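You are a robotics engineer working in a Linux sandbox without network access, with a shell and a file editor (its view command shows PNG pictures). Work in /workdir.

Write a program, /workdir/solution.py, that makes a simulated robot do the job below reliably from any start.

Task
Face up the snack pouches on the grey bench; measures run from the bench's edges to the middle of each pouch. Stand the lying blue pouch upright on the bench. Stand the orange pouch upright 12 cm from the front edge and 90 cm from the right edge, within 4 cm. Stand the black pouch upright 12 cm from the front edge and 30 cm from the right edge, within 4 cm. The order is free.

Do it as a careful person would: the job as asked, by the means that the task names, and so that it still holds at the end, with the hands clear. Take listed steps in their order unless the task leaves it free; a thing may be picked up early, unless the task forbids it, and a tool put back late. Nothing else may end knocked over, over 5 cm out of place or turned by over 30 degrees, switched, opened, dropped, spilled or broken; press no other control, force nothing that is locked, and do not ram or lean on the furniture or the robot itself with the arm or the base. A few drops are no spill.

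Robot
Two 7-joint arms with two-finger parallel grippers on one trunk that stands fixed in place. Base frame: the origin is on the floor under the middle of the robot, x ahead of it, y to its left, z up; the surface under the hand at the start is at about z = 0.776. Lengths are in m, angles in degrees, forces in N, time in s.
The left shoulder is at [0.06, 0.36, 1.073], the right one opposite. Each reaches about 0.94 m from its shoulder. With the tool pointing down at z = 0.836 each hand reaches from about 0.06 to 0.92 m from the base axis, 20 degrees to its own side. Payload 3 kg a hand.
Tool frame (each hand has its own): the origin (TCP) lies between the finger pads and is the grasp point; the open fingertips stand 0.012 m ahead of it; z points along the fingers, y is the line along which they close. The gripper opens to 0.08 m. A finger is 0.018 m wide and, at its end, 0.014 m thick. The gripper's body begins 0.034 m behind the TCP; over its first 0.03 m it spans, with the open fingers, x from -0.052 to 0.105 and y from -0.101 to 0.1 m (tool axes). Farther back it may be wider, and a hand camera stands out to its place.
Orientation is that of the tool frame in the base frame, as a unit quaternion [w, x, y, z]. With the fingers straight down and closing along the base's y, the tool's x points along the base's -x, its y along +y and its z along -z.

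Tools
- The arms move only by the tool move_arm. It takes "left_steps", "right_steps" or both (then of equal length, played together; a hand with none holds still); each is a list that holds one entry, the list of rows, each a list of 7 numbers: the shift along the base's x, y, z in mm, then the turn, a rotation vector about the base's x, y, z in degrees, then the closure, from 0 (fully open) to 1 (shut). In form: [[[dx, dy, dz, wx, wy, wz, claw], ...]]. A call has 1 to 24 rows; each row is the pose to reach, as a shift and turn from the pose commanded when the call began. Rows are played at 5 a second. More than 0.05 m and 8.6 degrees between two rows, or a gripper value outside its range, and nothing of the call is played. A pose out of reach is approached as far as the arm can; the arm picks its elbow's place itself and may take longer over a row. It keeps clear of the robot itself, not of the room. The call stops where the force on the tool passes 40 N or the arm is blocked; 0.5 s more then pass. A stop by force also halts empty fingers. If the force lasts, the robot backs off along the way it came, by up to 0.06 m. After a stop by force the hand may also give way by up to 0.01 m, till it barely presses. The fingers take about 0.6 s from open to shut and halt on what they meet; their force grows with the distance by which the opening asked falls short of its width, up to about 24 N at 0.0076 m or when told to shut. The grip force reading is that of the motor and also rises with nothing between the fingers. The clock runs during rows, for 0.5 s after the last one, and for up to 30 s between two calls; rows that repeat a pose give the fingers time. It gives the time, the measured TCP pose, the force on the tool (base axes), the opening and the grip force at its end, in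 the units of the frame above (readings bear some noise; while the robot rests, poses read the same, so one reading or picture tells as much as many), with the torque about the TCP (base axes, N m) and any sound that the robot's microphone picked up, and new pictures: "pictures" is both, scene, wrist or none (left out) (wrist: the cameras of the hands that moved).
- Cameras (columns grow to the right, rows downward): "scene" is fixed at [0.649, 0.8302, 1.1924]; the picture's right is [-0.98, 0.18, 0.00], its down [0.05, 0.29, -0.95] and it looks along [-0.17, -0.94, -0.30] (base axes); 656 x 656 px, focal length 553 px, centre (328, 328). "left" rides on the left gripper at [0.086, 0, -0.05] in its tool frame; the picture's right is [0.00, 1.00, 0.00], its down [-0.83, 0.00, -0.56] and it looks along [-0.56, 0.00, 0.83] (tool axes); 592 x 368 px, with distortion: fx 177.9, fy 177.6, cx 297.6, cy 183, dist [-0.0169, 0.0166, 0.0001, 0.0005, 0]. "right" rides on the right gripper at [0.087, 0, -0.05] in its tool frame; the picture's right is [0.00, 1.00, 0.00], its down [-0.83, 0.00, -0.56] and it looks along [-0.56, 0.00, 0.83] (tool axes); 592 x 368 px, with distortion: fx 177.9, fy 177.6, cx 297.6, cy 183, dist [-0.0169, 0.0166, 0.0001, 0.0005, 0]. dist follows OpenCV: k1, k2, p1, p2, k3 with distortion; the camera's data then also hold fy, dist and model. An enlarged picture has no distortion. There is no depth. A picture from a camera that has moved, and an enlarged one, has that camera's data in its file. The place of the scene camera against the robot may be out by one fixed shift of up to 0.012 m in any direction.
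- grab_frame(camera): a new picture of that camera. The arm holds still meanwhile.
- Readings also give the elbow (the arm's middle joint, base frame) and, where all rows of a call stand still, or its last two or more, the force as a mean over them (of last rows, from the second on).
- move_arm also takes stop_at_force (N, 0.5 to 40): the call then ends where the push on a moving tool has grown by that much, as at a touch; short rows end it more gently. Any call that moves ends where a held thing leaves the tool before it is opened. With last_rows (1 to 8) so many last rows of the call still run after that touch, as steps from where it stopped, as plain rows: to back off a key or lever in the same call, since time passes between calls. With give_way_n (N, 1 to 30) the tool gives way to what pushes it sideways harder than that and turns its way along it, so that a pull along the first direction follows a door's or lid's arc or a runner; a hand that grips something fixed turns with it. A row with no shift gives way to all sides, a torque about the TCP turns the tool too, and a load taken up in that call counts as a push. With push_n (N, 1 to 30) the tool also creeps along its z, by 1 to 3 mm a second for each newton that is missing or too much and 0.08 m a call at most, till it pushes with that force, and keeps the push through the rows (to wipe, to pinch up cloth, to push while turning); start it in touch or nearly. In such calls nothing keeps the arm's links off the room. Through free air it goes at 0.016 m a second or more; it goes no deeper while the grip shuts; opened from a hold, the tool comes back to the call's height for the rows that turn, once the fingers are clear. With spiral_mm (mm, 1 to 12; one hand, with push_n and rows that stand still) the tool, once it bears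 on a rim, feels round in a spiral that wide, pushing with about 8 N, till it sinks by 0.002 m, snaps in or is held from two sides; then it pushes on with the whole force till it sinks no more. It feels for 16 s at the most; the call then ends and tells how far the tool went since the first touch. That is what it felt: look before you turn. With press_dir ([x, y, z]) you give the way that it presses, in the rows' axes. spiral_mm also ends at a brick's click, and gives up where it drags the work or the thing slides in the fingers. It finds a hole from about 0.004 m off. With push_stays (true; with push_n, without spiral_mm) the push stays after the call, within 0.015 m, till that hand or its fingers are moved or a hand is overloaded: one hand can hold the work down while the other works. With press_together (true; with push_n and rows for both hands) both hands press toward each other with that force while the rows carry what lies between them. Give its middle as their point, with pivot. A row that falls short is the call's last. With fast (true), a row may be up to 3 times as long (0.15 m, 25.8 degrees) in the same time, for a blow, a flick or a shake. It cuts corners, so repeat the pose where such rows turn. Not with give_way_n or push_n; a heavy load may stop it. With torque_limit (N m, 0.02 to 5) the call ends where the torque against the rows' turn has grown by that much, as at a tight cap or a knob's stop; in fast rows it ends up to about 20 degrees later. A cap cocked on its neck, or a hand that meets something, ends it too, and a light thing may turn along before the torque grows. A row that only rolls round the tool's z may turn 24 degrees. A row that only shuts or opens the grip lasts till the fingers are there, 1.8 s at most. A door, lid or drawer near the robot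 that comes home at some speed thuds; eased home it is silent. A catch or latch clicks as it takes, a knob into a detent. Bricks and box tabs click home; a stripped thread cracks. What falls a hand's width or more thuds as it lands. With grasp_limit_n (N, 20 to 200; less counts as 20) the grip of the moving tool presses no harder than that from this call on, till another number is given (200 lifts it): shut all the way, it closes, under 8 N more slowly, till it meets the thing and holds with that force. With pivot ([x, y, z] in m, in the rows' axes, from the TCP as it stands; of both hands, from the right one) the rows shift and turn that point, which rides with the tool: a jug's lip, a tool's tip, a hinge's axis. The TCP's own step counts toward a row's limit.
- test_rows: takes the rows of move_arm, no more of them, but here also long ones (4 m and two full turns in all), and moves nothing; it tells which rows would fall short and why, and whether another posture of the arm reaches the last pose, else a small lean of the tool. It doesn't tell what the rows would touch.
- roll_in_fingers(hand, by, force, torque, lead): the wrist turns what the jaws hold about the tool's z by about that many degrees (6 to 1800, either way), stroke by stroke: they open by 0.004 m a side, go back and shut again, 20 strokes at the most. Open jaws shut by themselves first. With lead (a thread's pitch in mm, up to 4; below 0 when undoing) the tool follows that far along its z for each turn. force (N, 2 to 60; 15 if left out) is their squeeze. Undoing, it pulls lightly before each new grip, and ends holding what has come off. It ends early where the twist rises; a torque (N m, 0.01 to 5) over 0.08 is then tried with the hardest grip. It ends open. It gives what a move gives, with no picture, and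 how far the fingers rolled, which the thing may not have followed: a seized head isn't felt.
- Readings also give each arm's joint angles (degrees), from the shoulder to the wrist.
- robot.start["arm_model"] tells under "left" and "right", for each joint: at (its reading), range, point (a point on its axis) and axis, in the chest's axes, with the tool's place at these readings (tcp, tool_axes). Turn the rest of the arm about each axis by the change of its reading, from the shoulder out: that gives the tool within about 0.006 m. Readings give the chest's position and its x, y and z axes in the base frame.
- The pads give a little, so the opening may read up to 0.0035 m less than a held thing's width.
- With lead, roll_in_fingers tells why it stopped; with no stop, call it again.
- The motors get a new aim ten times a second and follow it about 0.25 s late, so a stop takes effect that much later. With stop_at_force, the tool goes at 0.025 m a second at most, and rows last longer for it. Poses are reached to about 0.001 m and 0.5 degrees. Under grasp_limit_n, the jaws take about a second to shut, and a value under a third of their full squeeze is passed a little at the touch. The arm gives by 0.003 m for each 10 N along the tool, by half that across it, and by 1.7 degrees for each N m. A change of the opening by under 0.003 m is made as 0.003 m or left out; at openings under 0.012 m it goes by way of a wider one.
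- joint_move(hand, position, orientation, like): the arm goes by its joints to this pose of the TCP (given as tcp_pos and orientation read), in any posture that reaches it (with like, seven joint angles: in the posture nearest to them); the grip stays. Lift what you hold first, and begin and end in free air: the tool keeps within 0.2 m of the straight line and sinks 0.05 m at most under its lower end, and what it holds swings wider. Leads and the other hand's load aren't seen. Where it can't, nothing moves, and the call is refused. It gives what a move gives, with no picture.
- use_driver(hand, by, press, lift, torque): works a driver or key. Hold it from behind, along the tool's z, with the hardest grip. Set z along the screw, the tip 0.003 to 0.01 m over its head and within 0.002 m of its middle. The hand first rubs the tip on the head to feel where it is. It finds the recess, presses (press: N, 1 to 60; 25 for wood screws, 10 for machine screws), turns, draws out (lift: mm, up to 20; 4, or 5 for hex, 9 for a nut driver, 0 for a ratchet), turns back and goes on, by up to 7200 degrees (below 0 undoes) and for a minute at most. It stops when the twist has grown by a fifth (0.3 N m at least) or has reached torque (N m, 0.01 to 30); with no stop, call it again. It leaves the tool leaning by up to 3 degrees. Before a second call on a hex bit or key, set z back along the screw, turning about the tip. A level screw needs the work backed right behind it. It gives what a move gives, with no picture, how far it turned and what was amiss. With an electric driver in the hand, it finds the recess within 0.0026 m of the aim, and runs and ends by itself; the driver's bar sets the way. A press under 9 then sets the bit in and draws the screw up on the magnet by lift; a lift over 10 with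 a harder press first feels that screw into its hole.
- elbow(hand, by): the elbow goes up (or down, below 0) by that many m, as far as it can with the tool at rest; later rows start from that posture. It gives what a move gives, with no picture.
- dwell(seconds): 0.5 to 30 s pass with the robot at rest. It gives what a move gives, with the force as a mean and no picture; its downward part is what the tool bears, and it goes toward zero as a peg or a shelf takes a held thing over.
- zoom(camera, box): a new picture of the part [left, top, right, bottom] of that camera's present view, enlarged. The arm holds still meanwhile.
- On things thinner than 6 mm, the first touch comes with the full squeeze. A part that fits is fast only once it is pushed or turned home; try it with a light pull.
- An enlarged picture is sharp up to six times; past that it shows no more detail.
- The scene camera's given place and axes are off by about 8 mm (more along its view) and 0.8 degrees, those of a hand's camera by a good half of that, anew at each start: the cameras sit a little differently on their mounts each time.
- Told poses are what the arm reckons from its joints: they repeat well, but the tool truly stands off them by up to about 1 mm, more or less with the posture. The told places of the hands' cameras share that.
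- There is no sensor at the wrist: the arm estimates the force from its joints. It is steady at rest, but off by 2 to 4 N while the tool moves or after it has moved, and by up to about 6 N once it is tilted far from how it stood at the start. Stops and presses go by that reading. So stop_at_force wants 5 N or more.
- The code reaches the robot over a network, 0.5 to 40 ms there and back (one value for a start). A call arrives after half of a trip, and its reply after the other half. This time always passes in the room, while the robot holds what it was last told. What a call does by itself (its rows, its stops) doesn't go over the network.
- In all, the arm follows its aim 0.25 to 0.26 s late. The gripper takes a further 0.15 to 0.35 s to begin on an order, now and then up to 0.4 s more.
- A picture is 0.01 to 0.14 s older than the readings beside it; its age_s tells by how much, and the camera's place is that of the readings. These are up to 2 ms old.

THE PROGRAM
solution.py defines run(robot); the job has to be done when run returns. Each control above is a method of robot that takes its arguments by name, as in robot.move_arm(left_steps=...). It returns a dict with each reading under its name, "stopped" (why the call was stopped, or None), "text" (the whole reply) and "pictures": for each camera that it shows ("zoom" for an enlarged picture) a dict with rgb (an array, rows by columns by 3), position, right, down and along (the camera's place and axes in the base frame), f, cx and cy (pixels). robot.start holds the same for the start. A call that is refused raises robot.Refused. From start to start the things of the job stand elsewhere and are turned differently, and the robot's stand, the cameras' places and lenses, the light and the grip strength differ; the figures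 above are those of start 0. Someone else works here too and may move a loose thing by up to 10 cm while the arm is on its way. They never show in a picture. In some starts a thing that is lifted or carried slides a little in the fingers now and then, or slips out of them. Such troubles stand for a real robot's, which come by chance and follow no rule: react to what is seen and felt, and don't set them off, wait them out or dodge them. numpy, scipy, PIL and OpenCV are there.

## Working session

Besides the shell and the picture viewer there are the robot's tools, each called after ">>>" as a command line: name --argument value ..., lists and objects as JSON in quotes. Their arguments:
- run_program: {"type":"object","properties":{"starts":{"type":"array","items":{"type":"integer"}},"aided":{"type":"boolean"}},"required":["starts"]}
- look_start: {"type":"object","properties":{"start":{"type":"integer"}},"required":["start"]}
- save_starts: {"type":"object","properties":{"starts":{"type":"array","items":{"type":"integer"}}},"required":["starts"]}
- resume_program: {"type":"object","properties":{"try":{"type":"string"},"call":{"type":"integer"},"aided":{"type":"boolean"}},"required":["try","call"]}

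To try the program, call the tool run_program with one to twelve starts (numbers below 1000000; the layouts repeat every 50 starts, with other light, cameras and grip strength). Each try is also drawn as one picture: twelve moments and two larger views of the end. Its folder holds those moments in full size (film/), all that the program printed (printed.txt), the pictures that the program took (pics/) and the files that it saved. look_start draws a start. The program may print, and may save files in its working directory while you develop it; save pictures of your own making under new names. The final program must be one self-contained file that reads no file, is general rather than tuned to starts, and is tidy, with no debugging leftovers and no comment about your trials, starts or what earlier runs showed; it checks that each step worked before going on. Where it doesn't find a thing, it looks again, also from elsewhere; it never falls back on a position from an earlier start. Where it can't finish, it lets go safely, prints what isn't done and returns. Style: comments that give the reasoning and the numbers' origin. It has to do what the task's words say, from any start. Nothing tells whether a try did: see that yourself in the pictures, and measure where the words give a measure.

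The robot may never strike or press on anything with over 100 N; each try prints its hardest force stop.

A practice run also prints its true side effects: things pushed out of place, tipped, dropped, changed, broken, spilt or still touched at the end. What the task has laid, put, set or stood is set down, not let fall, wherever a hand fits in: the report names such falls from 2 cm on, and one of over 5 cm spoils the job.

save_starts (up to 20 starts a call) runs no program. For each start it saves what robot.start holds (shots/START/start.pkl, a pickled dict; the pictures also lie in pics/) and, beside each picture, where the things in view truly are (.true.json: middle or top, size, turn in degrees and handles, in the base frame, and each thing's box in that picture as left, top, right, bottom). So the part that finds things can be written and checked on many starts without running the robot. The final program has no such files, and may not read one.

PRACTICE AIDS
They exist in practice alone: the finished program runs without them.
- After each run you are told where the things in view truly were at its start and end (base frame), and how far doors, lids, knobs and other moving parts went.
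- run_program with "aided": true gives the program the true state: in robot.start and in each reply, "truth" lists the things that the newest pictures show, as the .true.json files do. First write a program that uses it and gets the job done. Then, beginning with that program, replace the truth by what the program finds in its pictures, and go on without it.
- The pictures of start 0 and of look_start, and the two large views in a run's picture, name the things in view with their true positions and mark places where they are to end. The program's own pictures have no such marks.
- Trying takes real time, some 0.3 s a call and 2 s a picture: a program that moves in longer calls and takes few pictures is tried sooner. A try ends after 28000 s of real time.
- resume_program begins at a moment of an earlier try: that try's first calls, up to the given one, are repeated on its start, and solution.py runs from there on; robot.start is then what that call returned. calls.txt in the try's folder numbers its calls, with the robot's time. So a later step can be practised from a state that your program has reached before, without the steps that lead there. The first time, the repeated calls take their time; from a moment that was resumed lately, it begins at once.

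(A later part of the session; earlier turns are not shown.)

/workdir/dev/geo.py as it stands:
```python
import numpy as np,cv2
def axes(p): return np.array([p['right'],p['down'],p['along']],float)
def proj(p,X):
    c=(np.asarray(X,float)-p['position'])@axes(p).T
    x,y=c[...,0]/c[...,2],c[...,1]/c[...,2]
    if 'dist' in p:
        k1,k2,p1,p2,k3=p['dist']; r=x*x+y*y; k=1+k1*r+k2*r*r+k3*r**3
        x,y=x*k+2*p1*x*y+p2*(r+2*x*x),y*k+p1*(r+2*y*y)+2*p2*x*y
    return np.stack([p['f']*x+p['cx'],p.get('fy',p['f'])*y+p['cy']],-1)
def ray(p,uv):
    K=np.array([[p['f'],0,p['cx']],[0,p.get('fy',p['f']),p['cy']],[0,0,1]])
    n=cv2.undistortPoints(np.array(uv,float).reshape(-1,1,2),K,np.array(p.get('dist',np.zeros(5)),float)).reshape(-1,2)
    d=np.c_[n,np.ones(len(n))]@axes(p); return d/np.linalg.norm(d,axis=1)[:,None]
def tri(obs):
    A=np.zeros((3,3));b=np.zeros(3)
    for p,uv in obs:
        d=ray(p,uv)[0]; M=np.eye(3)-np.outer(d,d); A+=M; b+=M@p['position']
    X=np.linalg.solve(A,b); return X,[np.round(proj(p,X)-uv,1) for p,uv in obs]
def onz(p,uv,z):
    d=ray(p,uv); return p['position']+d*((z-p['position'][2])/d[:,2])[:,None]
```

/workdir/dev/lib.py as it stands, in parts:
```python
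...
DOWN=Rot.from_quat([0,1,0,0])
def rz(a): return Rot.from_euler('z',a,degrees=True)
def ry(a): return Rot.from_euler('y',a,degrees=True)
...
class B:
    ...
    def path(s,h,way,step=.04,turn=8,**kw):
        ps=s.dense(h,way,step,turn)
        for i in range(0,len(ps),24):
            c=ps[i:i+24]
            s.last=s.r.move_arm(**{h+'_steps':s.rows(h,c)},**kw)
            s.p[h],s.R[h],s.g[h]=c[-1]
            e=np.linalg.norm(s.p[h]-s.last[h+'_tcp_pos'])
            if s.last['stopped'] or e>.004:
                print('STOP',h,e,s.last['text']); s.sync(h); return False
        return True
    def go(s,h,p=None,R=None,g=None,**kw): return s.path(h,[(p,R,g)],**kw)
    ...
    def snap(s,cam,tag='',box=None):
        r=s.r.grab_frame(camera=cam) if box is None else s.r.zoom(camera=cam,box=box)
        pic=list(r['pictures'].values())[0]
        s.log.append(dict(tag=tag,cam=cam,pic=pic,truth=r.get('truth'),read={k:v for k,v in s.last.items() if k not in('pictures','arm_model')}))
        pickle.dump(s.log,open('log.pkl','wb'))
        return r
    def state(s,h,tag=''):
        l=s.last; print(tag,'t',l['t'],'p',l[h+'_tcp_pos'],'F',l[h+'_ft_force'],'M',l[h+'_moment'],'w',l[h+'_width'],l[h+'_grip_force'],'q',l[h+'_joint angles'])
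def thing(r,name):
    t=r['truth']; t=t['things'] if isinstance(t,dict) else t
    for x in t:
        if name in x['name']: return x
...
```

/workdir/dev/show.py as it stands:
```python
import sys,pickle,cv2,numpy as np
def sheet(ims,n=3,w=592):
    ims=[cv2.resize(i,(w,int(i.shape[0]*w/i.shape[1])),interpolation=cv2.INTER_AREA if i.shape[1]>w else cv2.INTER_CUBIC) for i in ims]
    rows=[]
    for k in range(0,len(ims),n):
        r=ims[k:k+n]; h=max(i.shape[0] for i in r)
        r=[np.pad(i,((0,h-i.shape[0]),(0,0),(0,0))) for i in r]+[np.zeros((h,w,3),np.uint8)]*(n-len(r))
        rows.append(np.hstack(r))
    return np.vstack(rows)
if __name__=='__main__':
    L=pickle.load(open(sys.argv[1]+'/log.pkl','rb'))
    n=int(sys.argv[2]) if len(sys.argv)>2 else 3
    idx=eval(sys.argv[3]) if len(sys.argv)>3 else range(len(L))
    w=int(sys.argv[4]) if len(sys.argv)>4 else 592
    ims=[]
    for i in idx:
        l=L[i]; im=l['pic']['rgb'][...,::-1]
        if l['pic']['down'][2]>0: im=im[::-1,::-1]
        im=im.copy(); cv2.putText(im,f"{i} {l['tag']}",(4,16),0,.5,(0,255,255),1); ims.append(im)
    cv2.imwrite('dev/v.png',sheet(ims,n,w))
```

View /workdir/dev/v.png

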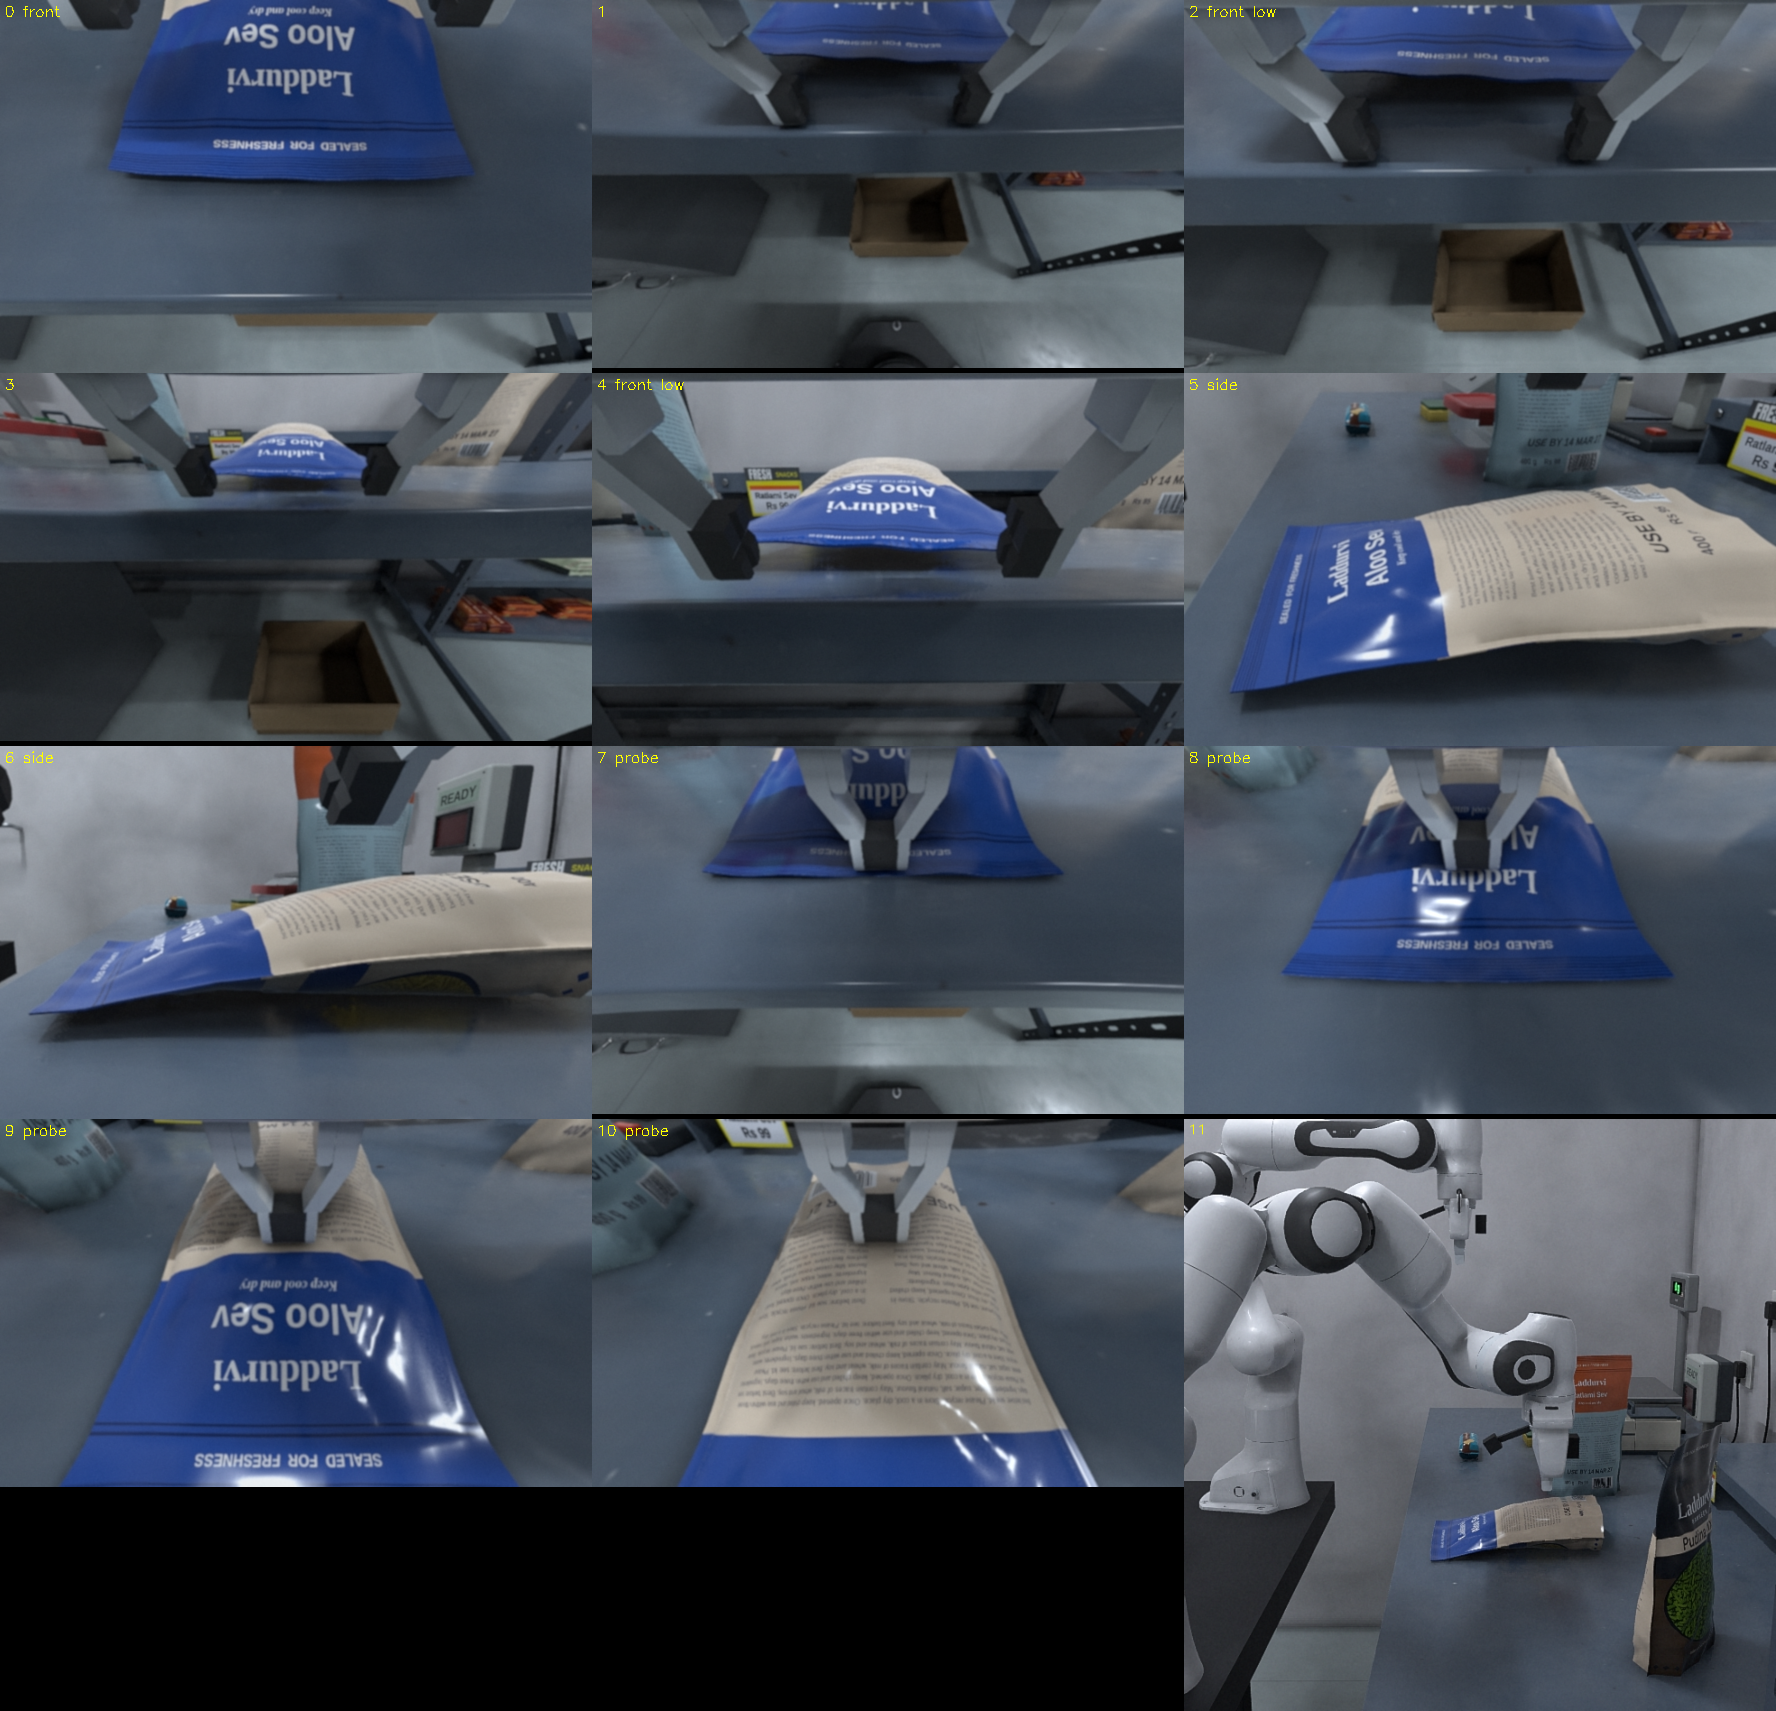

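```bash
cd /workdir; cat > dev/t2.py <<'E'
import pickle,sys; sys.path.insert(0,'dev')
from geo import *
L=pickle.load(open('runs/005_start4/log.pkl','rb'))
def o(i,x,y):
    p=L[i]['pic']; H,W=p['rgb'].shape[:2]
    x-=592*(i%3); y-=373*(i//3)
    return (p,np.array([W-1-x,H-1-y],float))
print('right seal corner',tri([o(0,473,175),o(5,1231,692),o(6,29,1014),o(4,1004,549)]))
print('left seal corner',tri([o(0,109,171),o(5,1288,526),o(6,106,941),o(4,751,541)]))
print('mid',tri([o(0,300,180),o(4,880,549)]))
print('boundary',tri([o(5,1448,657),o(6,271,975)]))
E
python3 dev/t2.py
cat > dev/e3.py <<'E'
def run(robot):
    b=B(robot)
    c=np.array(thing(robot.start,'aloo')['centre'])
    E=np.array([c[0]-.143,c[1],.776])
    b.go('left',[0.45,0.40,1.25],DOWN)
    h='right'
    th=50; R=ry(-(90-th))*rz(90)*DOWN
    s,co=np.sin(np.radians(th)),np.cos(np.radians(th))
    z=np.array([co,0,-s]); y=np.array([s,0,co])
    w=0.07; g=1-w/.08
    def tcp(ahead,up,w=w):  # inner corner of lower tip 'ahead' of the edge, outer corner 'up' above bench
        return E+[ahead,0,up+.014*co]-.012*z+w/2*y
    b.go(h,[0.42,c[1]-.05,1.1],rz(90)*DOWN,g)
    b.go(h,tcp(-.02,.08),R); b.state(h); b.snap(h)
    b.go(h,tcp(-.02,.012)); b.state(h)
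    b.go(h,tcp(-.02,-.01),stop_at_force=5); b.state(h,'touch'); print(b.p[h]-tcp(-.02,0)); 
    dz=(b.p[h]-tcp(-.02,0))[2]
    b.go(h,tcp(-.02,dz+.001)); b.state(h); b.snap(h,'down')
    b.go(h,tcp(.01,dz+.001),step=.01); b.state(h); r=b.snap(h,'in1'); print(thing(r,'aloo'))
    b.go(h,tcp(.03,dz+.001),step=.01); b.state(h); r=b.snap(h,'in2'); print(thing(r,'aloo'))
    b.path(h,[(tcp(.03,dz+.002,w*k),None,1-w*k/.08) for k in(.8,.6,.4,.2,0,0,0)]); b.state(h,'shut'); r=b.snap(h,'shut'); print(thing(r,'aloo'))
    b.go(h,b.p[h]+[0.01,0,.08],step=.02); b.state(h,'up'); r=b.snap(h,'up'); print(thing(r,'aloo'))
    b.go(h,[E[0]+.09,E[1],.97],ry(-25)*rz(90)*DOWN,step=.02); b.state(h,'up'); r=b.snap(h,'up');r=b.snap('scene','up'); print(thing(r,'aloo'))
    b.go(h,[E[0]+.09,E[1],1.07],rz(90)*DOWN,step=.02); b.state(h,'up'); r=b.snap(h,'up'); r=b.snap('scene','up');print(thing(r,'aloo'))
E
cat dev/lib.py dev/e3.py > solution.py
```

```text
right seal corner (array([ 0.40540504, -0.05136588,  0.78721407]), [array([22. , -6.2]), array([-6.9, 17.3]), array([-12.3,   5.9]), array([-39.8,  -5.3])])
left seal corner (array([0.40763937, 0.11203442, 0.79661163]), [array([-22.9,   3. ]), array([ 0.6, -1.9]), array([-0.5,  1.1]), array([23.3,  7.4])])
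mid (array([0.40438906, 0.03073284, 0.78994104]), [array([ 6.4, -0.2]), array([-6.4,  0.3])])
boundary (array([ 0.51325163, -0.05770238,  0.80510376]), [array([0.9, 0.1]), array([-1., -0.])])
```

>>> run_program --starts '[4]' --aided true

```text
start 4: the program ran to its end; ended at 20 s after 22 calls; force stops 1, the hardest at 40 N; side effects: none; picture: runs/006_start4/film.png
truly, at the start (base frame, m): aloo sev pouch middle [0.549, 0.03, 0.814], turned -90.0 degrees; filling bench top [0.75, 0.31, 0.776], turned -90.0 degrees; ratlami sev pouch middle [0.707, 0.305, 0.917], turned -170.0 degrees; pudina mix pouch middle [0.727, -0.357, 0.917], turned 53.0 degrees; lid middle [0.675, 0.515, 0.835], turned -88.0 degrees; food box middle [0.675, 0.515, 0.806], turned -88.0 degrees; vanilla round pack middle [0.47, 0.6, 0.798], turned -90.0 degrees
truly, at the end (base frame, m): aloo sev pouch middle [0.55, 0.03, 0.801]; filling bench top [0.75, 0.31, 0.776], turned -90.0 degrees; ratlami sev pouch middle [0.707, 0.305, 0.917], turned -170.0 degrees; pudina mix pouch middle [0.727, -0.357, 0.917], turned 53.0 degrees
06] w 0.0701 0.3 q [27.1, 26.5, 20.4, 128.9, -100.1, 35.5, 44.5]
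{'name': 'aloo sev pouch', 'centre': [0.55, 0.03, 0.801], 'corners': [[0.69, -0.048, 0.814], [0.689, 0.109, 0.813], [0.422, 0.119, 0.777], [0.421, -0.06, 0.78]], 'top_z': 0.848}
STOP right 0.004351587125490914 t: 14.4
left_tcp_pos: [0.4495, 0.4002, 1.2497]
left_orientation: [0.0, 0.0, 1.0, -0.001]
left_ft_force: [0.5, -0.8, 0.8]
left_moment: [0.02, 0.0, -0.22]
left_width: 0.08
left_grip_force: 0.0
left_joint angles: [0.8, -29.5, -5.0, 121.5, -2.4, 87.9, -3.4]
left_elbow: [-0.0239, 0.3679, 1.3881]
right_tcp_pos: [0.4316, 0.0311, 0.7989]
right_orientation: [0.239, -0.665, 0.666, -0.239]
right_ft_force: [1.1, -0.5, 0.5]
right_moment: [-0.08, 0.07, 0.08]
right_width: 0.0
right_grip_force: 0.0
right_joint angles: [28.6, 28.0, 21.0, 130.3, -102.0, 37.1, 49.0]
right_elbow: [0.2362, -0.2309, 1.3159]
right joints allow a turn about the tool's z of: [70.0, -260.0]
chest position: [-0.0, -0.0001, 1.0728]
chest axes: [[1.0, 0.0, 0.0], [0.0, 1.0, 0.0], [0.0, 0.0, 1.0]]
stops so far: 1, the hardest at 40 N
stopped in row 6 (right hand): the force on the tool passed its limit at 40 N (the readings are from after the stop); the commanded pose is now the measured one
shut t 14.4 p [0.4316, 0.0311, 0.7989] F [1.1, -0.5, 0.5] M [-0.08, 0.07, 0.08] w 0.0 0.0 q [28.6, 28.0, 21.0, 130.3, -102.0, 37.1, 49.0]
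{'name': 'aloo sev pouch', 'centre': [0.55, 0.03, 0.801], 'corners': [[0.689, -0.048, 0.814], [0.689, 0.109, 0.813], [0.421, 0.119, 0.777], [0.421, -0.061, 0.786]], 'top_z': 0.848}
up t 15.9 p [0.4417, 0.0309, 0.8789] F [1.4, 0.3, -1.0] M [-0.21, -0.05, -0.11] w 0.0 0.1 q [25.9, 16.2, 22.7, 133.7, -89.3, 33.5, 36.0]
{'name': 'aloo sev pouch', 'centre': [0.55, 0.03, 0.801], 'corners': [[0.689, -0.048, 0.814], [0.689, 0.109, 0.813], [0.421, 0.118, 0.777], [0.422, -0.062, 0.783]], 'top_z': 0.848}
up t 17.7 p [0.4953, 0.0296, 0.97] F [0.7, -0.3, -0.8] M [-0.11, 0.04, -0.08] w 0.0 0.1 q [15.3, 9.2, 28.2, 128.8, -43.1, 31.1, -12.6]
{'name': 'aloo sev pouch', 'centre': [0.55, 0.03, 0.801], 'corners': [[0.689, -0.048, 0.814], [0.689, 0.109, 0.813], [0.421, 0.118, 0.777], [0.421, -0.061, 0.783]], 'top_z': 0.848}
up t 19.5 p [0.4951, 0.0301, 1.0708] F [0.9, 0.4, 1.2] M [-0.13, 0.18, 0.02] w 0.0 0.0 q [9.8, 7.5, 33.5, 110.6, -4.8, 63.2, -45.1]
{'name': 'aloo sev pouch', 'centre': [0.55, 0.03, 0.801], 'corners': [[0.689, -0.048, 0.814], [0.689, 0.109, 0.813], [0.421, 0.118, 0.777], [0.421, -0.061, 0.783]], 'top_z': 0.848}
```

```bash
cd /workdir; d=$(ls -d runs/* | tail -1); grep -vE "^(left_|right_|chest)" $d/printed.txt; python3 dev/show.py $d
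```

```text
 t 7.1 p [0.4043, 0.0303, 0.897] F [0.4, -1.4, -2.0] M [0.0, -0.12, 0.1] w 0.07 0.1 q [27.5, 10.4, 25.0, 138.6, -85.5, 34.8, 36.4]
 t 8.1 p [0.4048, 0.0306, 0.8287] F [0.3, 2.7, 0.9] M [-0.32, 0.05, -0.24] w 0.07 0.0 q [29.3, 21.6, 23.1, 135.1, -97.5, 37.7, 47.6]
STOP right 0.01013052307561241 t: 9.4
right joints allow a turn about the tool's z of: [70.0, -250.0]
stopped in row 1 (right hand): the force on the tool changed by as much as was asked; the commanded pose now lies on the row's line, as far along as the tool got
touch t 9.4 p [0.4045, 0.0298, 0.8168] F [0.2, 0.3, 1.7] M [-0.24, 0.03, -0.05] w 0.0698 0.0 q [29.5, 23.4, 22.8, 134.5, -99.1, 38.0, 49.0]
[-0.0005981  -0.0002      0.00011087]
 t 10.1 p [0.4055, 0.031, 0.8179] F [0.3, 0.0, 0.1] M [-0.18, -0.02, -0.07] w 0.07 0.0 q [29.5, 23.4, 22.8, 134.3, -99.0, 38.1, 48.9]
 t 11.5 p [0.4356, 0.0302, 0.818] F [-0.1, -0.4, -0.1] M [-0.29, 0.05, 0.05] w 0.07 0.3 q [28.0, 25.1, 21.3, 131.2, -99.8, 36.5, 46.4]
{'name': 'aloo sev pouch', 'centre': [0.549, 0.03, 0.8], 'corners': [[0.689, -0.048, 0.814], [0.689, 0.109, 0.813], [0.408, 0.119, 0.783], [0.408, -0.063, 0.781]], 'top_z': 0.848}
 t 12.7 p [0.4556, 0.0303, 0.8176] F [-1.8, 0.0, 0.5] M [-0.26, 0.06, -0.06] w 0.0701 0.3 q [27.1, 26.5, 20.4, 128.9, -100.1, 35.5, 44.5]
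{'name': 'aloo sev pouch', 'centre': [0.55, 0.03, 0.801], 'corners': [[0.69, -0.048, 0.814], [0.689, 0.109, 0.813], [0.422, 0.119, 0.777], [0.421, -0.06, 0.78]], 'top_z': 0.848}
STOP right 0.004351587125490914 t: 14.4
right joints allow a turn about the tool's z of: [70.0, -260.0]
stops so far: 1, the hardest at 40 N
stopped in row 6 (right hand): the force on the tool passed its limit at 40 N (the readings are from after the stop); the commanded pose is now the measured one
shut t 14.4 p [0.4316, 0.0311, 0.7989] F [1.1, -0.5, 0.5] M [-0.08, 0.07, 0.08] w 0.0 0.0 q [28.6, 28.0, 21.0, 130.3, -102.0, 37.1, 49.0]
{'name': 'aloo sev pouch', 'centre': [0.55, 0.03, 0.801], 'corners': [[0.689, -0.048, 0.814], [0.689, 0.109, 0.813], [0.421, 0.119, 0.777], [0.421, -0.061, 0.786]], 'top_z': 0.848}
up t 15.9 p [0.4417, 0.0309, 0.8789] F [1.4, 0.3, -1.0] M [-0.21, -0.05, -0.11] w 0.0 0.1 q [25.9, 16.2, 22.7, 133.7, -89.3, 33.5, 36.0]
{'name': 'aloo sev pouch', 'centre': [0.55, 0.03, 0.801], 'corners': [[0.689, -0.048, 0.814], [0.689, 0.109, 0.813], [0.421, 0.118, 0.777], [0.422, -0.062, 0.783]], 'top_z': 0.848}
up t 17.7 p [0.4953, 0.0296, 0.97] F [0.7, -0.3, -0.8] M [-0.11, 0.04, -0.08] w 0.0 0.1 q [15.3, 9.2, 28.2, 128.8, -43.1, 31.1, -12.6]
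{'name': 'aloo sev pouch', 'centre': [0.55, 0.03, 0.801], 'corners': [[0.689, -0.048, 0.814], [0.689, 0.109, 0.813], [0.421, 0.118, 0.777], [0.421, -0.061, 0.783]], 'top_z': 0.848}
up t 19.5 p [0.4951, 0.0301, 1.0708] F [0.9, 0.4, 1.2] M [-0.13, 0.18, 0.02] w 0.0 0.0 q [9.8, 7.5, 33.5, 110.6, -4.8, 63.2, -45.1]
{'name': 'aloo sev pouch', 'centre': [0.55, 0.03, 0.801], 'corners': [[0.689, -0.048, 0.814], [0.689, 0.109, 0.813], [0.421, 0.118, 0.777], [0.421, -0.061, 0.783]], 'top_z': 0.848}
```

View /workdir/dev/v.png

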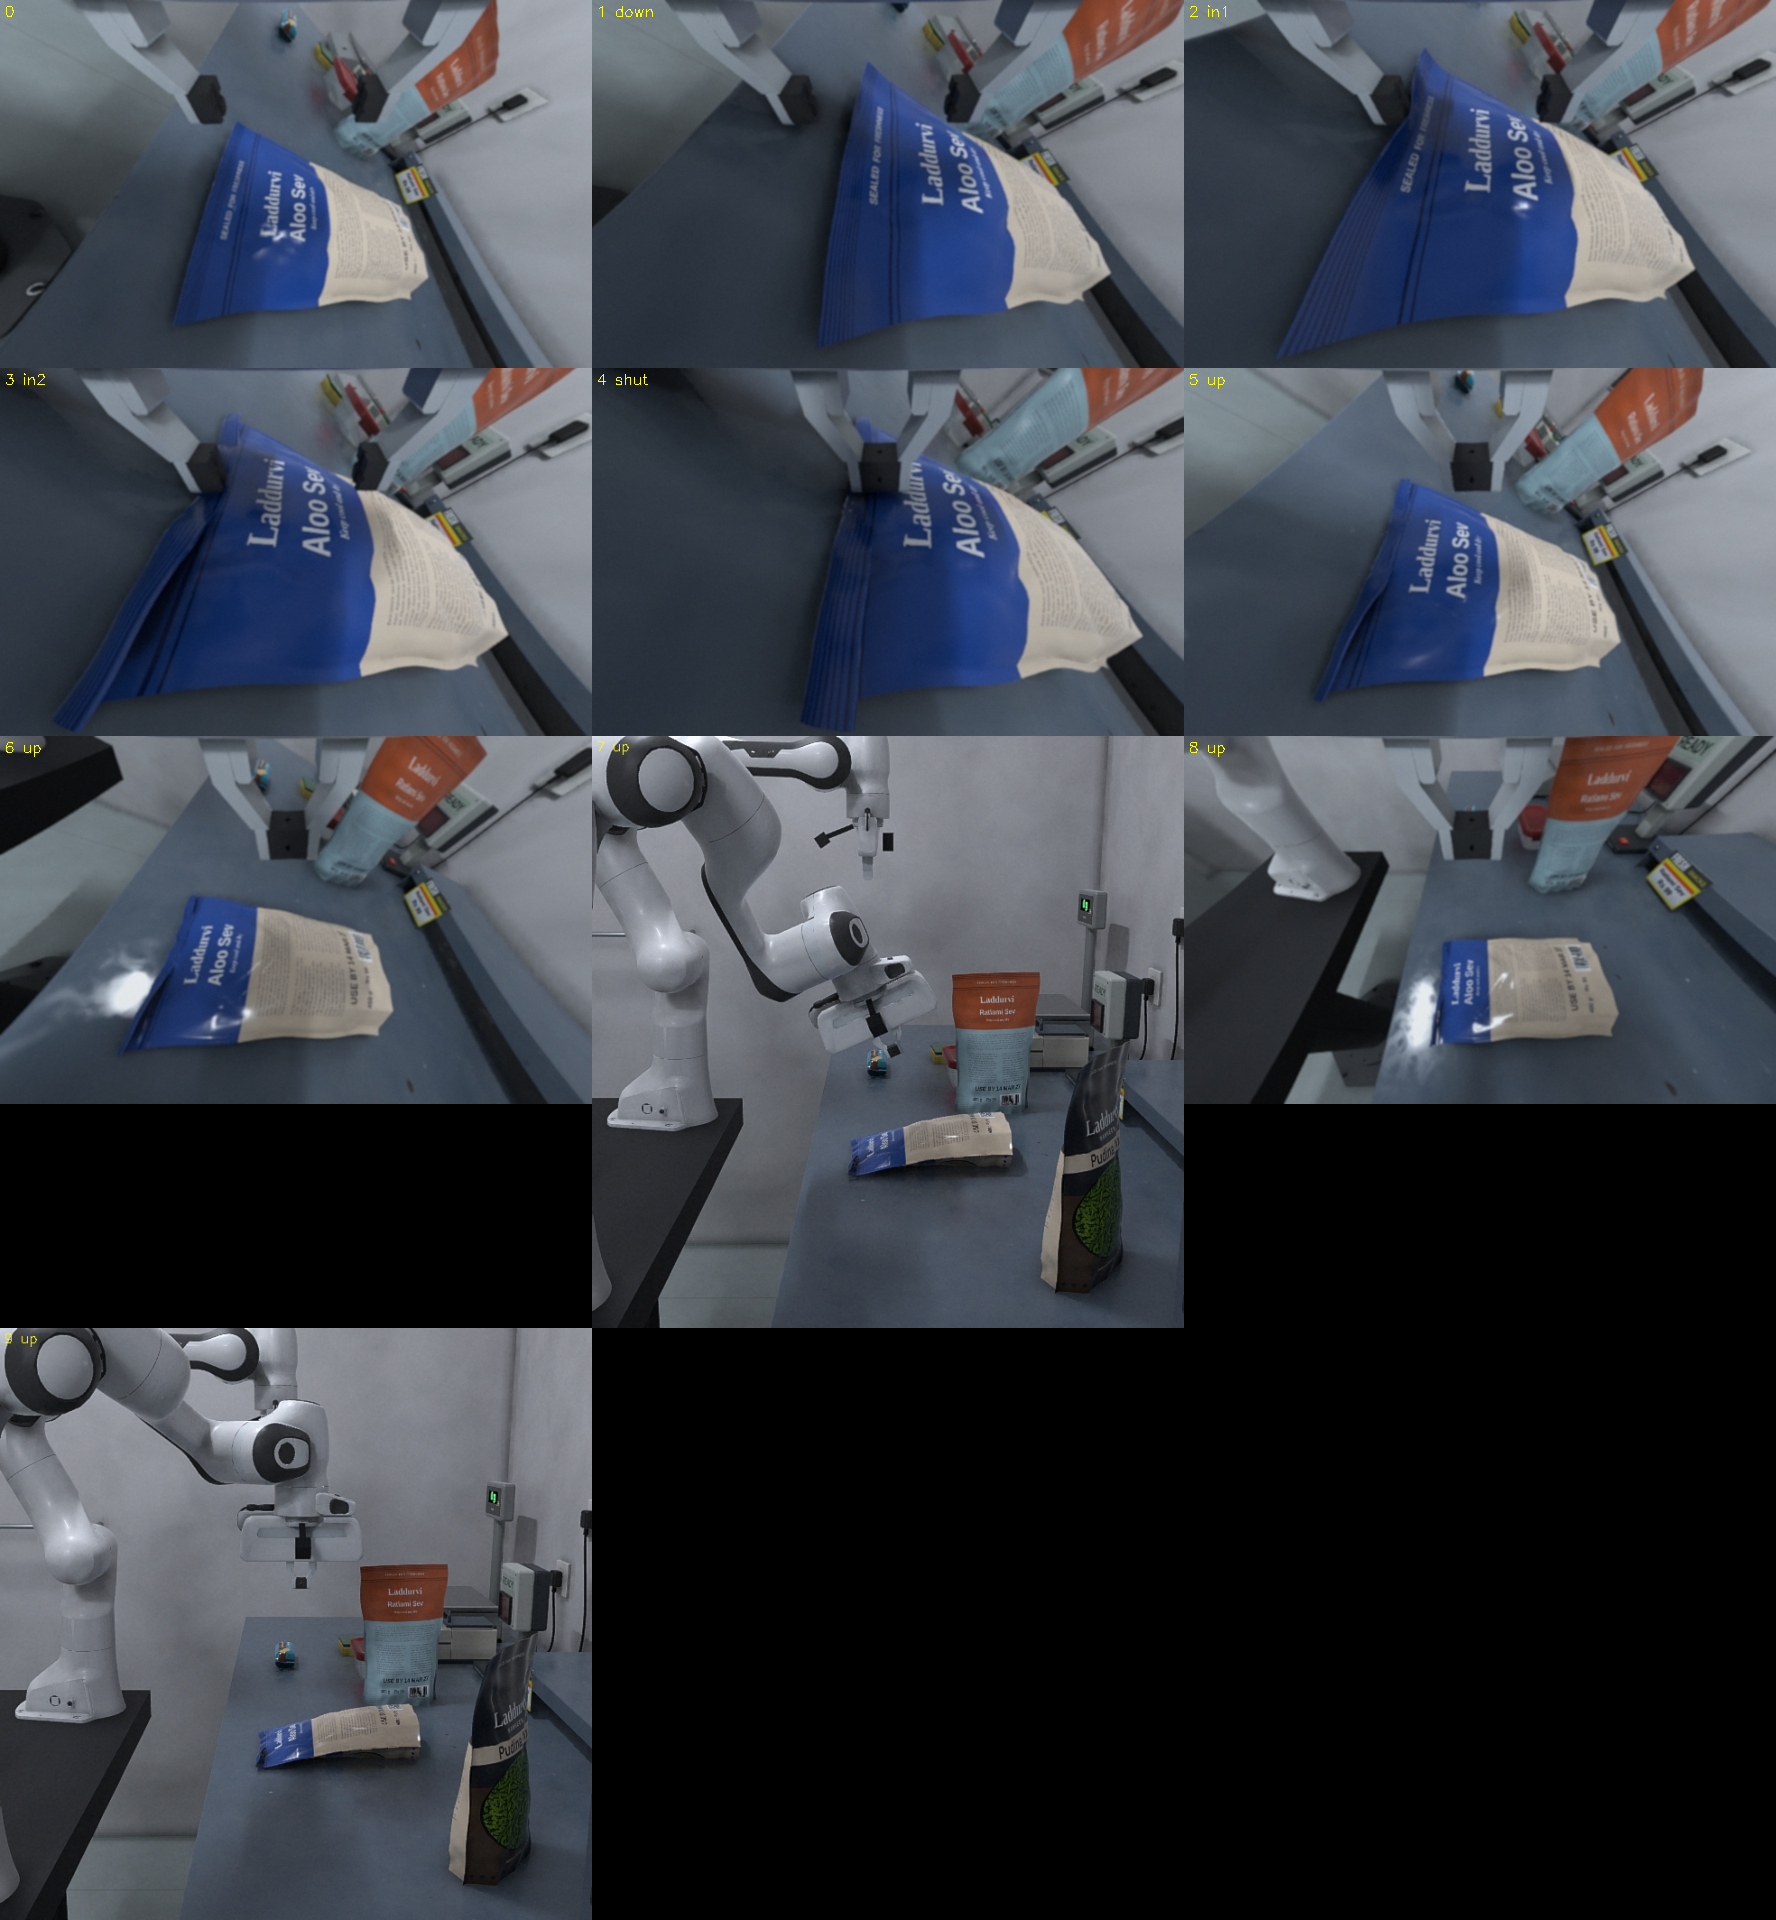

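```bash
cd /workdir; sed -i "s/print('STOP',h,e,s.last\['text'\])/print('STOP',h,round(e,4),s.last['stopped'])/" dev/lib.py
cat > dev/e4.py <<'E'
def run(robot):
    b=B(robot)
    c=np.array(thing(robot.start,'aloo')['centre']); xe=c[0]-.199; Z=.776
    b.go('left',[0.45,0.40,1.25],DOWN)
    h='right'; V=rz(90)*DOWN
    def rep(tag,cams=(h,)):
        b.state(h,tag)
        for k in cams: r=b.snap(k,tag)
        print('   ',thing(r,'aloo'))
    b.go(h,[c[0]+.04,c[1],1.1],V,.3)
    b.go(h,[c[0]+.04,c[1],.875])
    b.go(h,[c[0]+.04,c[1],.83],stop_at_force=6); rep('press')
    b.go(h,b.p[h]+[-.1,0,0],step=.01); rep('drag')
    b.go(h,b.p[h]+[0,0,.06]); rep('off')
    t=thing(b.last,'aloo'); top=np.mean(t['corners'][2:],0)
    th=35; R=ry(-(90-th))*V
    z=R.apply([0,0,1.])
    G=np.array([xe-.014,top[1],Z+.012])
    b.go(h,[xe-.06,top[1],.92],R,.4)
    b.go(h,G+[-.06,0,0]); rep('pre')
    b.go(h,G,step=.015); rep('in')
    b.path(h,[(None,None,1),(None,None,1)]); rep('shut')
    piv=np.array([top[0]+.283,top[1],Z]); L=.257
    way=[]
    for a in range(5,91,5):
        r=np.radians(a); off=.037*min(1,a/45)
        p=piv+L*np.array([-np.cos(r),0,np.sin(r)])+off*np.array([np.sin(r),0,np.cos(r)])+[0,0,.012*(1-a/90)]
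        way.append((p,ry(-(90-max(th,a)))*V,None))
    b.path(h,way[:6],step=.02); rep('30',('scene',))
    b.path(h,way[6:12],step=.02); rep('60',('scene',))
    b.path(h,way[12:],step=.02); rep('90',('scene',))
    b.go(h,b.p[h]+[0,0,.02]); rep('lift',('scene',h))
    b.go(h,[xe+.12,top[1],b.p[h][2]],step=.015); b.path(h,[(None,None,None)]*4); rep('carried',('scene',))
    for i in range(5):
        b.go(h,b.p[h]+[0,0,-.005]); b.state(h,'down'); print('   ',thing(b.last,'aloo'))
    b.go(h,g=.4); rep('open',('scene',))
    b.go(h,b.p[h]+[0,0,.08]); robot.dwell(seconds=2); rep('clear',(h,'scene'))
E
cat dev/lib.py dev/e4.py > solution.py
cat > dev/last.sh <<'E'
cd /workdir; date; d=$(ls -d runs/* | tail -1); echo $d; cat $d/printed.txt | sed "s/'name': //; s/'centre'/c/"; python3 dev/show.py $d "$@"
E
```

```text
(no output)
```

>>> run_program --starts '[4]' --aided true

```text
start 4: the program ran to its end; ended at 42 s after 39 calls; force stops 0; side effects: aloo fallen was dropped, not set down; aloo sev pouch was let fall 10 cm into its place; picture: runs/007_start4/film.png
truly, at the start (base frame, m): aloo sev pouch middle [0.549, 0.03, 0.814], turned -90.0 degrees; filling bench top [0.75, 0.31, 0.776], turned -90.0 degrees; ratlami sev pouch middle [0.707, 0.305, 0.917], turned -170.0 degrees; pudina mix pouch middle [0.727, -0.357, 0.917], turned 53.0 degrees; lid middle [0.675, 0.515, 0.835], turned -88.0 degrees; food box middle [0.675, 0.515, 0.806], turned -88.0 degrees; vanilla round pack middle [0.47, 0.6, 0.798], turned -90.0 degrees
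truly, at the end (base frame, m): aloo sev pouch middle [0.367, 0.044, 0.798]; filling bench top [0.75, 0.31, 0.776], turned -90.0 degrees; ratlami sev pouch middle [0.707, 0.305, 0.917], turned -170.0 degrees; pudina mix pouch middle [0.727, -0.357, 0.917], turned 53.0 degrees
 q [30.8, 4.1, 13.0, 116.2, -0.8, 60.0, -46.0]
    {'name': 'aloo sev pouch', 'centre': [0.512, 0.033, 0.919], 'corners': [[0.583, 0.091, 0.79], [0.467, 0.13, 1.05], [0.454, -0.054, 1.055], [0.575, -0.039, 0.792]], 'top_z': 1.06}
down t 33.9 p [0.4696, 0.0293, 1.0488] F [0.2, 0.5, 1.0] M [-0.28, 0.18, 0.11] w 0.0016 32.9 q [30.7, 4.4, 13.0, 116.5, -0.9, 59.4, -46.0]
    {'name': 'aloo sev pouch', 'centre': [0.513, 0.033, 0.917], 'corners': [[0.584, 0.091, 0.788], [0.466, 0.129, 1.048], [0.455, -0.054, 1.052], [0.576, -0.039, 0.79]], 'top_z': 1.056}
down t 34.6 p [0.4699, 0.0291, 1.0439] F [-0.7, 0.7, 1.5] M [-0.31, 0.05, 0.11] w 0.0014 32.9 q [30.7, 4.7, 13.0, 116.9, -1.0, 58.7, -45.9]
    {'name': 'aloo sev pouch', 'centre': [0.513, 0.033, 0.916], 'corners': [[0.584, 0.091, 0.787], [0.464, 0.129, 1.046], [0.453, -0.054, 1.05], [0.576, -0.039, 0.79]], 'top_z': 1.052}
down t 35.3 p [0.4699, 0.0291, 1.0387] F [-0.4, 0.7, 1.1] M [-0.32, 0.07, 0.04] w 0.001 32.7 q [30.7, 5.0, 13.0, 117.3, -1.0, 58.0, -45.9]
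    {'name': 'aloo sev pouch', 'centre': [0.514, 0.033, 0.915], 'corners': [[0.584, 0.091, 0.787], [0.464, 0.129, 1.045], [0.454, -0.052, 1.05], [0.576, -0.039, 0.789]], 'top_z': 1.05}
down t 36.0 p [0.47, 0.0289, 1.0341] F [-0.4, 1.0, 1.7] M [-0.34, 0.11, -0.03] w 0.001 33.1 q [30.7, 5.3, 13.0, 117.7, -1.1, 57.3, -45.8]
    {'name': 'aloo sev pouch', 'centre': [0.514, 0.033, 0.913], 'corners': [[0.584, 0.091, 0.785], [0.462, 0.128, 1.042], [0.454, -0.052, 1.047], [0.576, -0.039, 0.787]], 'top_z': 1.047}
down t 36.8 p [0.4696, 0.0288, 1.029] F [-0.4, 0.8, 1.2] M [-0.29, 0.1, 0.02] w 0.001 33.3 q [30.7, 5.6, 13.0, 118.1, -1.2, 56.7, -45.8]
    {'name': 'aloo sev pouch', 'centre': [0.515, 0.032, 0.912], 'corners': [[0.584, 0.091, 0.784], [0.462, 0.127, 1.04], [0.455, -0.051, 1.045], [0.577, -0.039, 0.786]], 'top_z': 1.045}
open t 38.1 p [0.4694, 0.0286, 1.028] F [0.0, 1.0, 0.6] M [-0.32, 0.09, 0.0] w 0.0479 0.0 q [30.7, 5.6, 13.0, 118.2, -1.2, 56.6, -45.8]
    {'name': 'aloo sev pouch', 'centre': [0.367, 0.044, 0.802], 'corners': [[0.514, 0.112, 0.815], [0.232, 0.145, 0.784], [0.217, -0.037, 0.784], [0.502, -0.045, 0.814]], 'top_z': 0.851}
clear t 39.2 p [0.4693, 0.0283, 1.1081] F [0.5, 1.0, -0.2] M [-0.23, 0.12, -0.1] w 0.0479 0.1 q [30.3, 1.5, 13.3, 111.1, -0.1, 67.7, -46.5]
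    {'name': 'aloo sev pouch', 'centre': [0.367, 0.044, 0.798], 'corners': [[0.513, 0.112, 0.813], [0.234, 0.145, 0.77], [0.22, -0.038, 0.766], [0.501, -0.045, 0.814]], 'top_z': 0.848}
```

```bash
bash /workdir/dev/last.sh 5 "range(len(L))" 400
```

```text
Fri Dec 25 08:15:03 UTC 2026
runs/007_start4
STOP right 0.0259 stopped in row 2 (right hand): the force on the tool changed by as much as was asked; the commanded pose now lies on the row's line, as far along as the tool got
press t 9.2 p [0.5895, 0.0307, 0.8559] F [1.0, 0.1, 3.2] M [-0.11, 0.04, 0.05] w 0.0549 0.0 q [23.4, 35.5, 14.4, 102.3, -12.4, 43.6, -45.9]
    {'aloo sev pouch', c: [0.547, 0.03, 0.8], 'corners': [[0.689, -0.048, 0.814], [0.689, 0.109, 0.812], [0.407, 0.121, 0.781], [0.407, -0.063, 0.781]], 'top_z': 0.848}
drag t 11.7 p [0.4902, 0.0299, 0.8561] F [4.9, 0.1, 0.8] M [-0.16, 0.21, 0.01] w 0.0554 1.4 q [25.6, 24.8, 16.5, 120.9, -12.4, 35.5, -39.2]
    {'aloo sev pouch', c: [0.453, 0.03, 0.799], 'corners': [[0.593, -0.049, 0.813], [0.595, 0.108, 0.812], [0.314, 0.122, 0.774], [0.313, -0.063, 0.772]], 'top_z': 0.85}
off t 12.7 p [0.4889, 0.0303, 0.9141] F [0.4, 0.3, 0.3] M [-0.11, 0.12, -0.09] w 0.055 0.0 q [23.9, 18.2, 18.9, 120.4, -8.7, 42.5, -41.7]
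    {'aloo sev pouch', c: [0.453, 0.03, 0.799], 'corners': [[0.593, -0.049, 0.814], [0.595, 0.108, 0.813], [0.314, 0.122, 0.775], [0.312, -0.063, 0.773]], 'top_z': 0.848}
pre t 16.0 p [0.275, 0.0292, 0.7879] F [1.6, 1.3, -1.4] M [-0.27, -0.14, -0.08] w 0.049 0.0 q [54.7, 25.4, 20.4, 142.4, -98.1, 60.5, 72.1]
    {'aloo sev pouch', c: [0.453, 0.03, 0.799], 'corners': [[0.593, -0.049, 0.814], [0.595, 0.108, 0.813], [0.314, 0.122, 0.775], [0.312, -0.063, 0.773]], 'top_z': 0.848}
in t 17.4 p [0.3353, 0.0287, 0.7879] F [0.4, 0.3, -0.4] M [-0.27, -0.03, 0.02] w 0.049 0.1 q [50.2, 26.3, 16.3, 139.5, -104.5, 56.4, 69.6]
    {'aloo sev pouch', c: [0.453, 0.03, 0.799], 'corners': [[0.593, -0.049, 0.814], [0.595, 0.108, 0.813], [0.314, 0.122, 0.775], [0.312, -0.063, 0.773]], 'top_z': 0.848}
shut t 19.1 p [0.3348, 0.0288, 0.788] F [-0.4, 0.3, -0.2] M [-0.28, -0.01, 0.03] w 0.0011 33.3 q [50.3, 26.3, 16.4, 139.5, -104.5, 56.5, 69.7]
    {'aloo sev pouch', c: [0.454, 0.03, 0.801], 'corners': [[0.593, -0.05, 0.813], [0.595, 0.107, 0.813], [0.313, 0.118, 0.784], [0.309, -0.056, 0.786]], 'top_z': 0.848}
30 t 22.1 p [0.3852, 0.0286, 0.934] F [0.9, 1.6, 0.1] M [-0.29, 0.14, -0.23] w 0.0008 32.7 q [44.1, 3.9, 15.6, 143.0, -92.9, 45.8, 47.7]
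    {'aloo sev pouch', c: [0.491, 0.031, 0.865], 'corners': [[0.617, -0.05, 0.805], [0.621, 0.106, 0.806], [0.367, 0.12, 0.935], [0.36, -0.054, 0.932]], 'top_z': 0.941}
60 t 25.2 p [0.4984, 0.0291, 1.0212] F [-1.2, -1.3, 0.1] M [-0.02, -0.11, 0.0] w 0.0016 33.1 q [35.0, 2.8, 8.8, 129.2, -40.4, 32.1, -14.7]
    {'aloo sev pouch', c: [0.561, 0.032, 0.908], 'corners': [[0.65, -0.037, 0.798], [0.638, 0.106, 0.788], [0.483, 0.125, 1.025], [0.48, -0.053, 1.03]], 'top_z': 1.032}
90 t 28.1 p [0.6327, 0.0287, 1.0343] F [-1.0, 1.4, 1.3] M [-0.33, 0.07, -0.03] w 0.0016 33.2 q [27.6, 27.8, 8.2, 85.3, -3.9, 67.4, -53.8]
    {'aloo sev pouch', c: [0.633, 0.03, 0.915], 'corners': [[0.654, -0.039, 0.835], [0.627, 0.123, 1.011], [0.623, 0.123, 1.026], [0.627, -0.055, 0.986]], 'top_z': 1.062}
lift t 28.9 p [0.6328, 0.0288, 1.0518] F [-1.1, 1.4, -1.1] M [-0.26, 0.02, -0.08] w 0.0016 33.1 q [27.5, 27.2, 8.3, 83.6, -3.8, 69.8, -53.8]
    {'aloo sev pouch', c: [0.634, 0.031, 0.918], 'corners': [[0.655, -0.039, 0.836], [0.63, 0.126, 1.012], [0.625, 0.126, 1.043], [0.627, -0.055, 1.052]], 'top_z': 1.066}
carried t 33.1 p [0.4696, 0.0291, 1.053] F [0.7, 0.7, -1.1] M [-0.27, 0.23, 0.06] w 0.0016 33.1 q [30.8, 4.1, 13.0, 116.2, -0.8, 60.0, -46.0]
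    {'aloo sev pouch', c: [0.512, 0.033, 0.919], 'corners': [[0.583, 0.091, 0.79], [0.467, 0.13, 1.05], [0.454, -0.054, 1.055], [0.575, -0.039, 0.792]], 'top_z': 1.06}
down t 33.9 p [0.4696, 0.0293, 1.0488] F [0.2, 0.5, 1.0] M [-0.28, 0.18, 0.11] w 0.0016 32.9 q [30.7, 4.4, 13.0, 116.5, -0.9, 59.4, -46.0]
    {'aloo sev pouch', c: [0.513, 0.033, 0.917], 'corners': [[0.584, 0.091, 0.788], [0.466, 0.129, 1.048], [0.455, -0.054, 1.052], [0.576, -0.039, 0.79]], 'top_z': 1.056}
down t 34.6 p [0.4699, 0.0291, 1.0439] F [-0.7, 0.7, 1.5] M [-0.31, 0.05, 0.11] w 0.0014 32.9 q [30.7, 4.7, 13.0, 116.9, -1.0, 58.7, -45.9]
    {'aloo sev pouch', c: [0.513, 0.033, 0.916], 'corners': [[0.584, 0.091, 0.787], [0.464, 0.129, 1.046], [0.453, -0.054, 1.05], [0.576, -0.039, 0.79]], 'top_z': 1.052}
down t 35.3 p [0.4699, 0.0291, 1.0387] F [-0.4, 0.7, 1.1] M [-0.32, 0.07, 0.04] w 0.001 32.7 q [30.7, 5.0, 13.0, 117.3, -1.0, 58.0, -45.9]
    {'aloo sev pouch', c: [0.514, 0.033, 0.915], 'corners': [[0.584, 0.091, 0.787], [0.464, 0.129, 1.045], [0.454, -0.052, 1.05], [0.576, -0.039, 0.789]], 'top_z': 1.05}
down t 36.0 p [0.47, 0.0289, 1.0341] F [-0.4, 1.0, 1.7] M [-0.34, 0.11, -0.03] w 0.001 33.1 q [30.7, 5.3, 13.0, 117.7, -1.1, 57.3, -45.8]
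    {'aloo sev pouch', c: [0.514, 0.033, 0.913], 'corners': [[0.584, 0.091, 0.785], [0.462, 0.128, 1.042], [0.454, -0.052, 1.047], [0.576, -0.039, 0.787]], 'top_z': 1.047}
down t 36.8 p [0.4696, 0.0288, 1.029] F [-0.4, 0.8, 1.2] M [-0.29, 0.1, 0.02] w 0.001 33.3 q [30.7, 5.6, 13.0, 118.1, -1.2, 56.7, -45.8]
    {'aloo sev pouch', c: [0.515, 0.032, 0.912], 'corners': [[0.584, 0.091, 0.784], [0.462, 0.127, 1.04], [0.455, -0.051, 1.045], [0.577, -0.039, 0.786]], 'top_z': 1.045}
open t 38.1 p [0.4694, 0.0286, 1.028] F [0.0, 1.0, 0.6] M [-0.32, 0.09, 0.0] w 0.0479 0.0 q [30.7, 5.6, 13.0, 118.2, -1.2, 56.6, -45.8]
    {'aloo sev pouch', c: [0.367, 0.044, 0.802], 'corners': [[0.514, 0.112, 0.815], [0.232, 0.145, 0.784], [0.217, -0.037, 0.784], [0.502, -0.045, 0.814]], 'top_z': 0.851}
clear t 39.2 p [0.4693, 0.0283, 1.1081] F [0.5, 1.0, -0.2] M [-0.23, 0.12, -0.1] w 0.0479 0.1 q [30.3, 1.5, 13.3, 111.1, -0.1, 67.7, -46.5]
    {'aloo sev pouch', c: [0.367, 0.044, 0.798], 'corners': [[0.513, 0.112, 0.813], [0.234, 0.145, 0.77], [0.22, -0.038, 0.766], [0.501, -0.045, 0.814]], 'top_z': 0.848}
```

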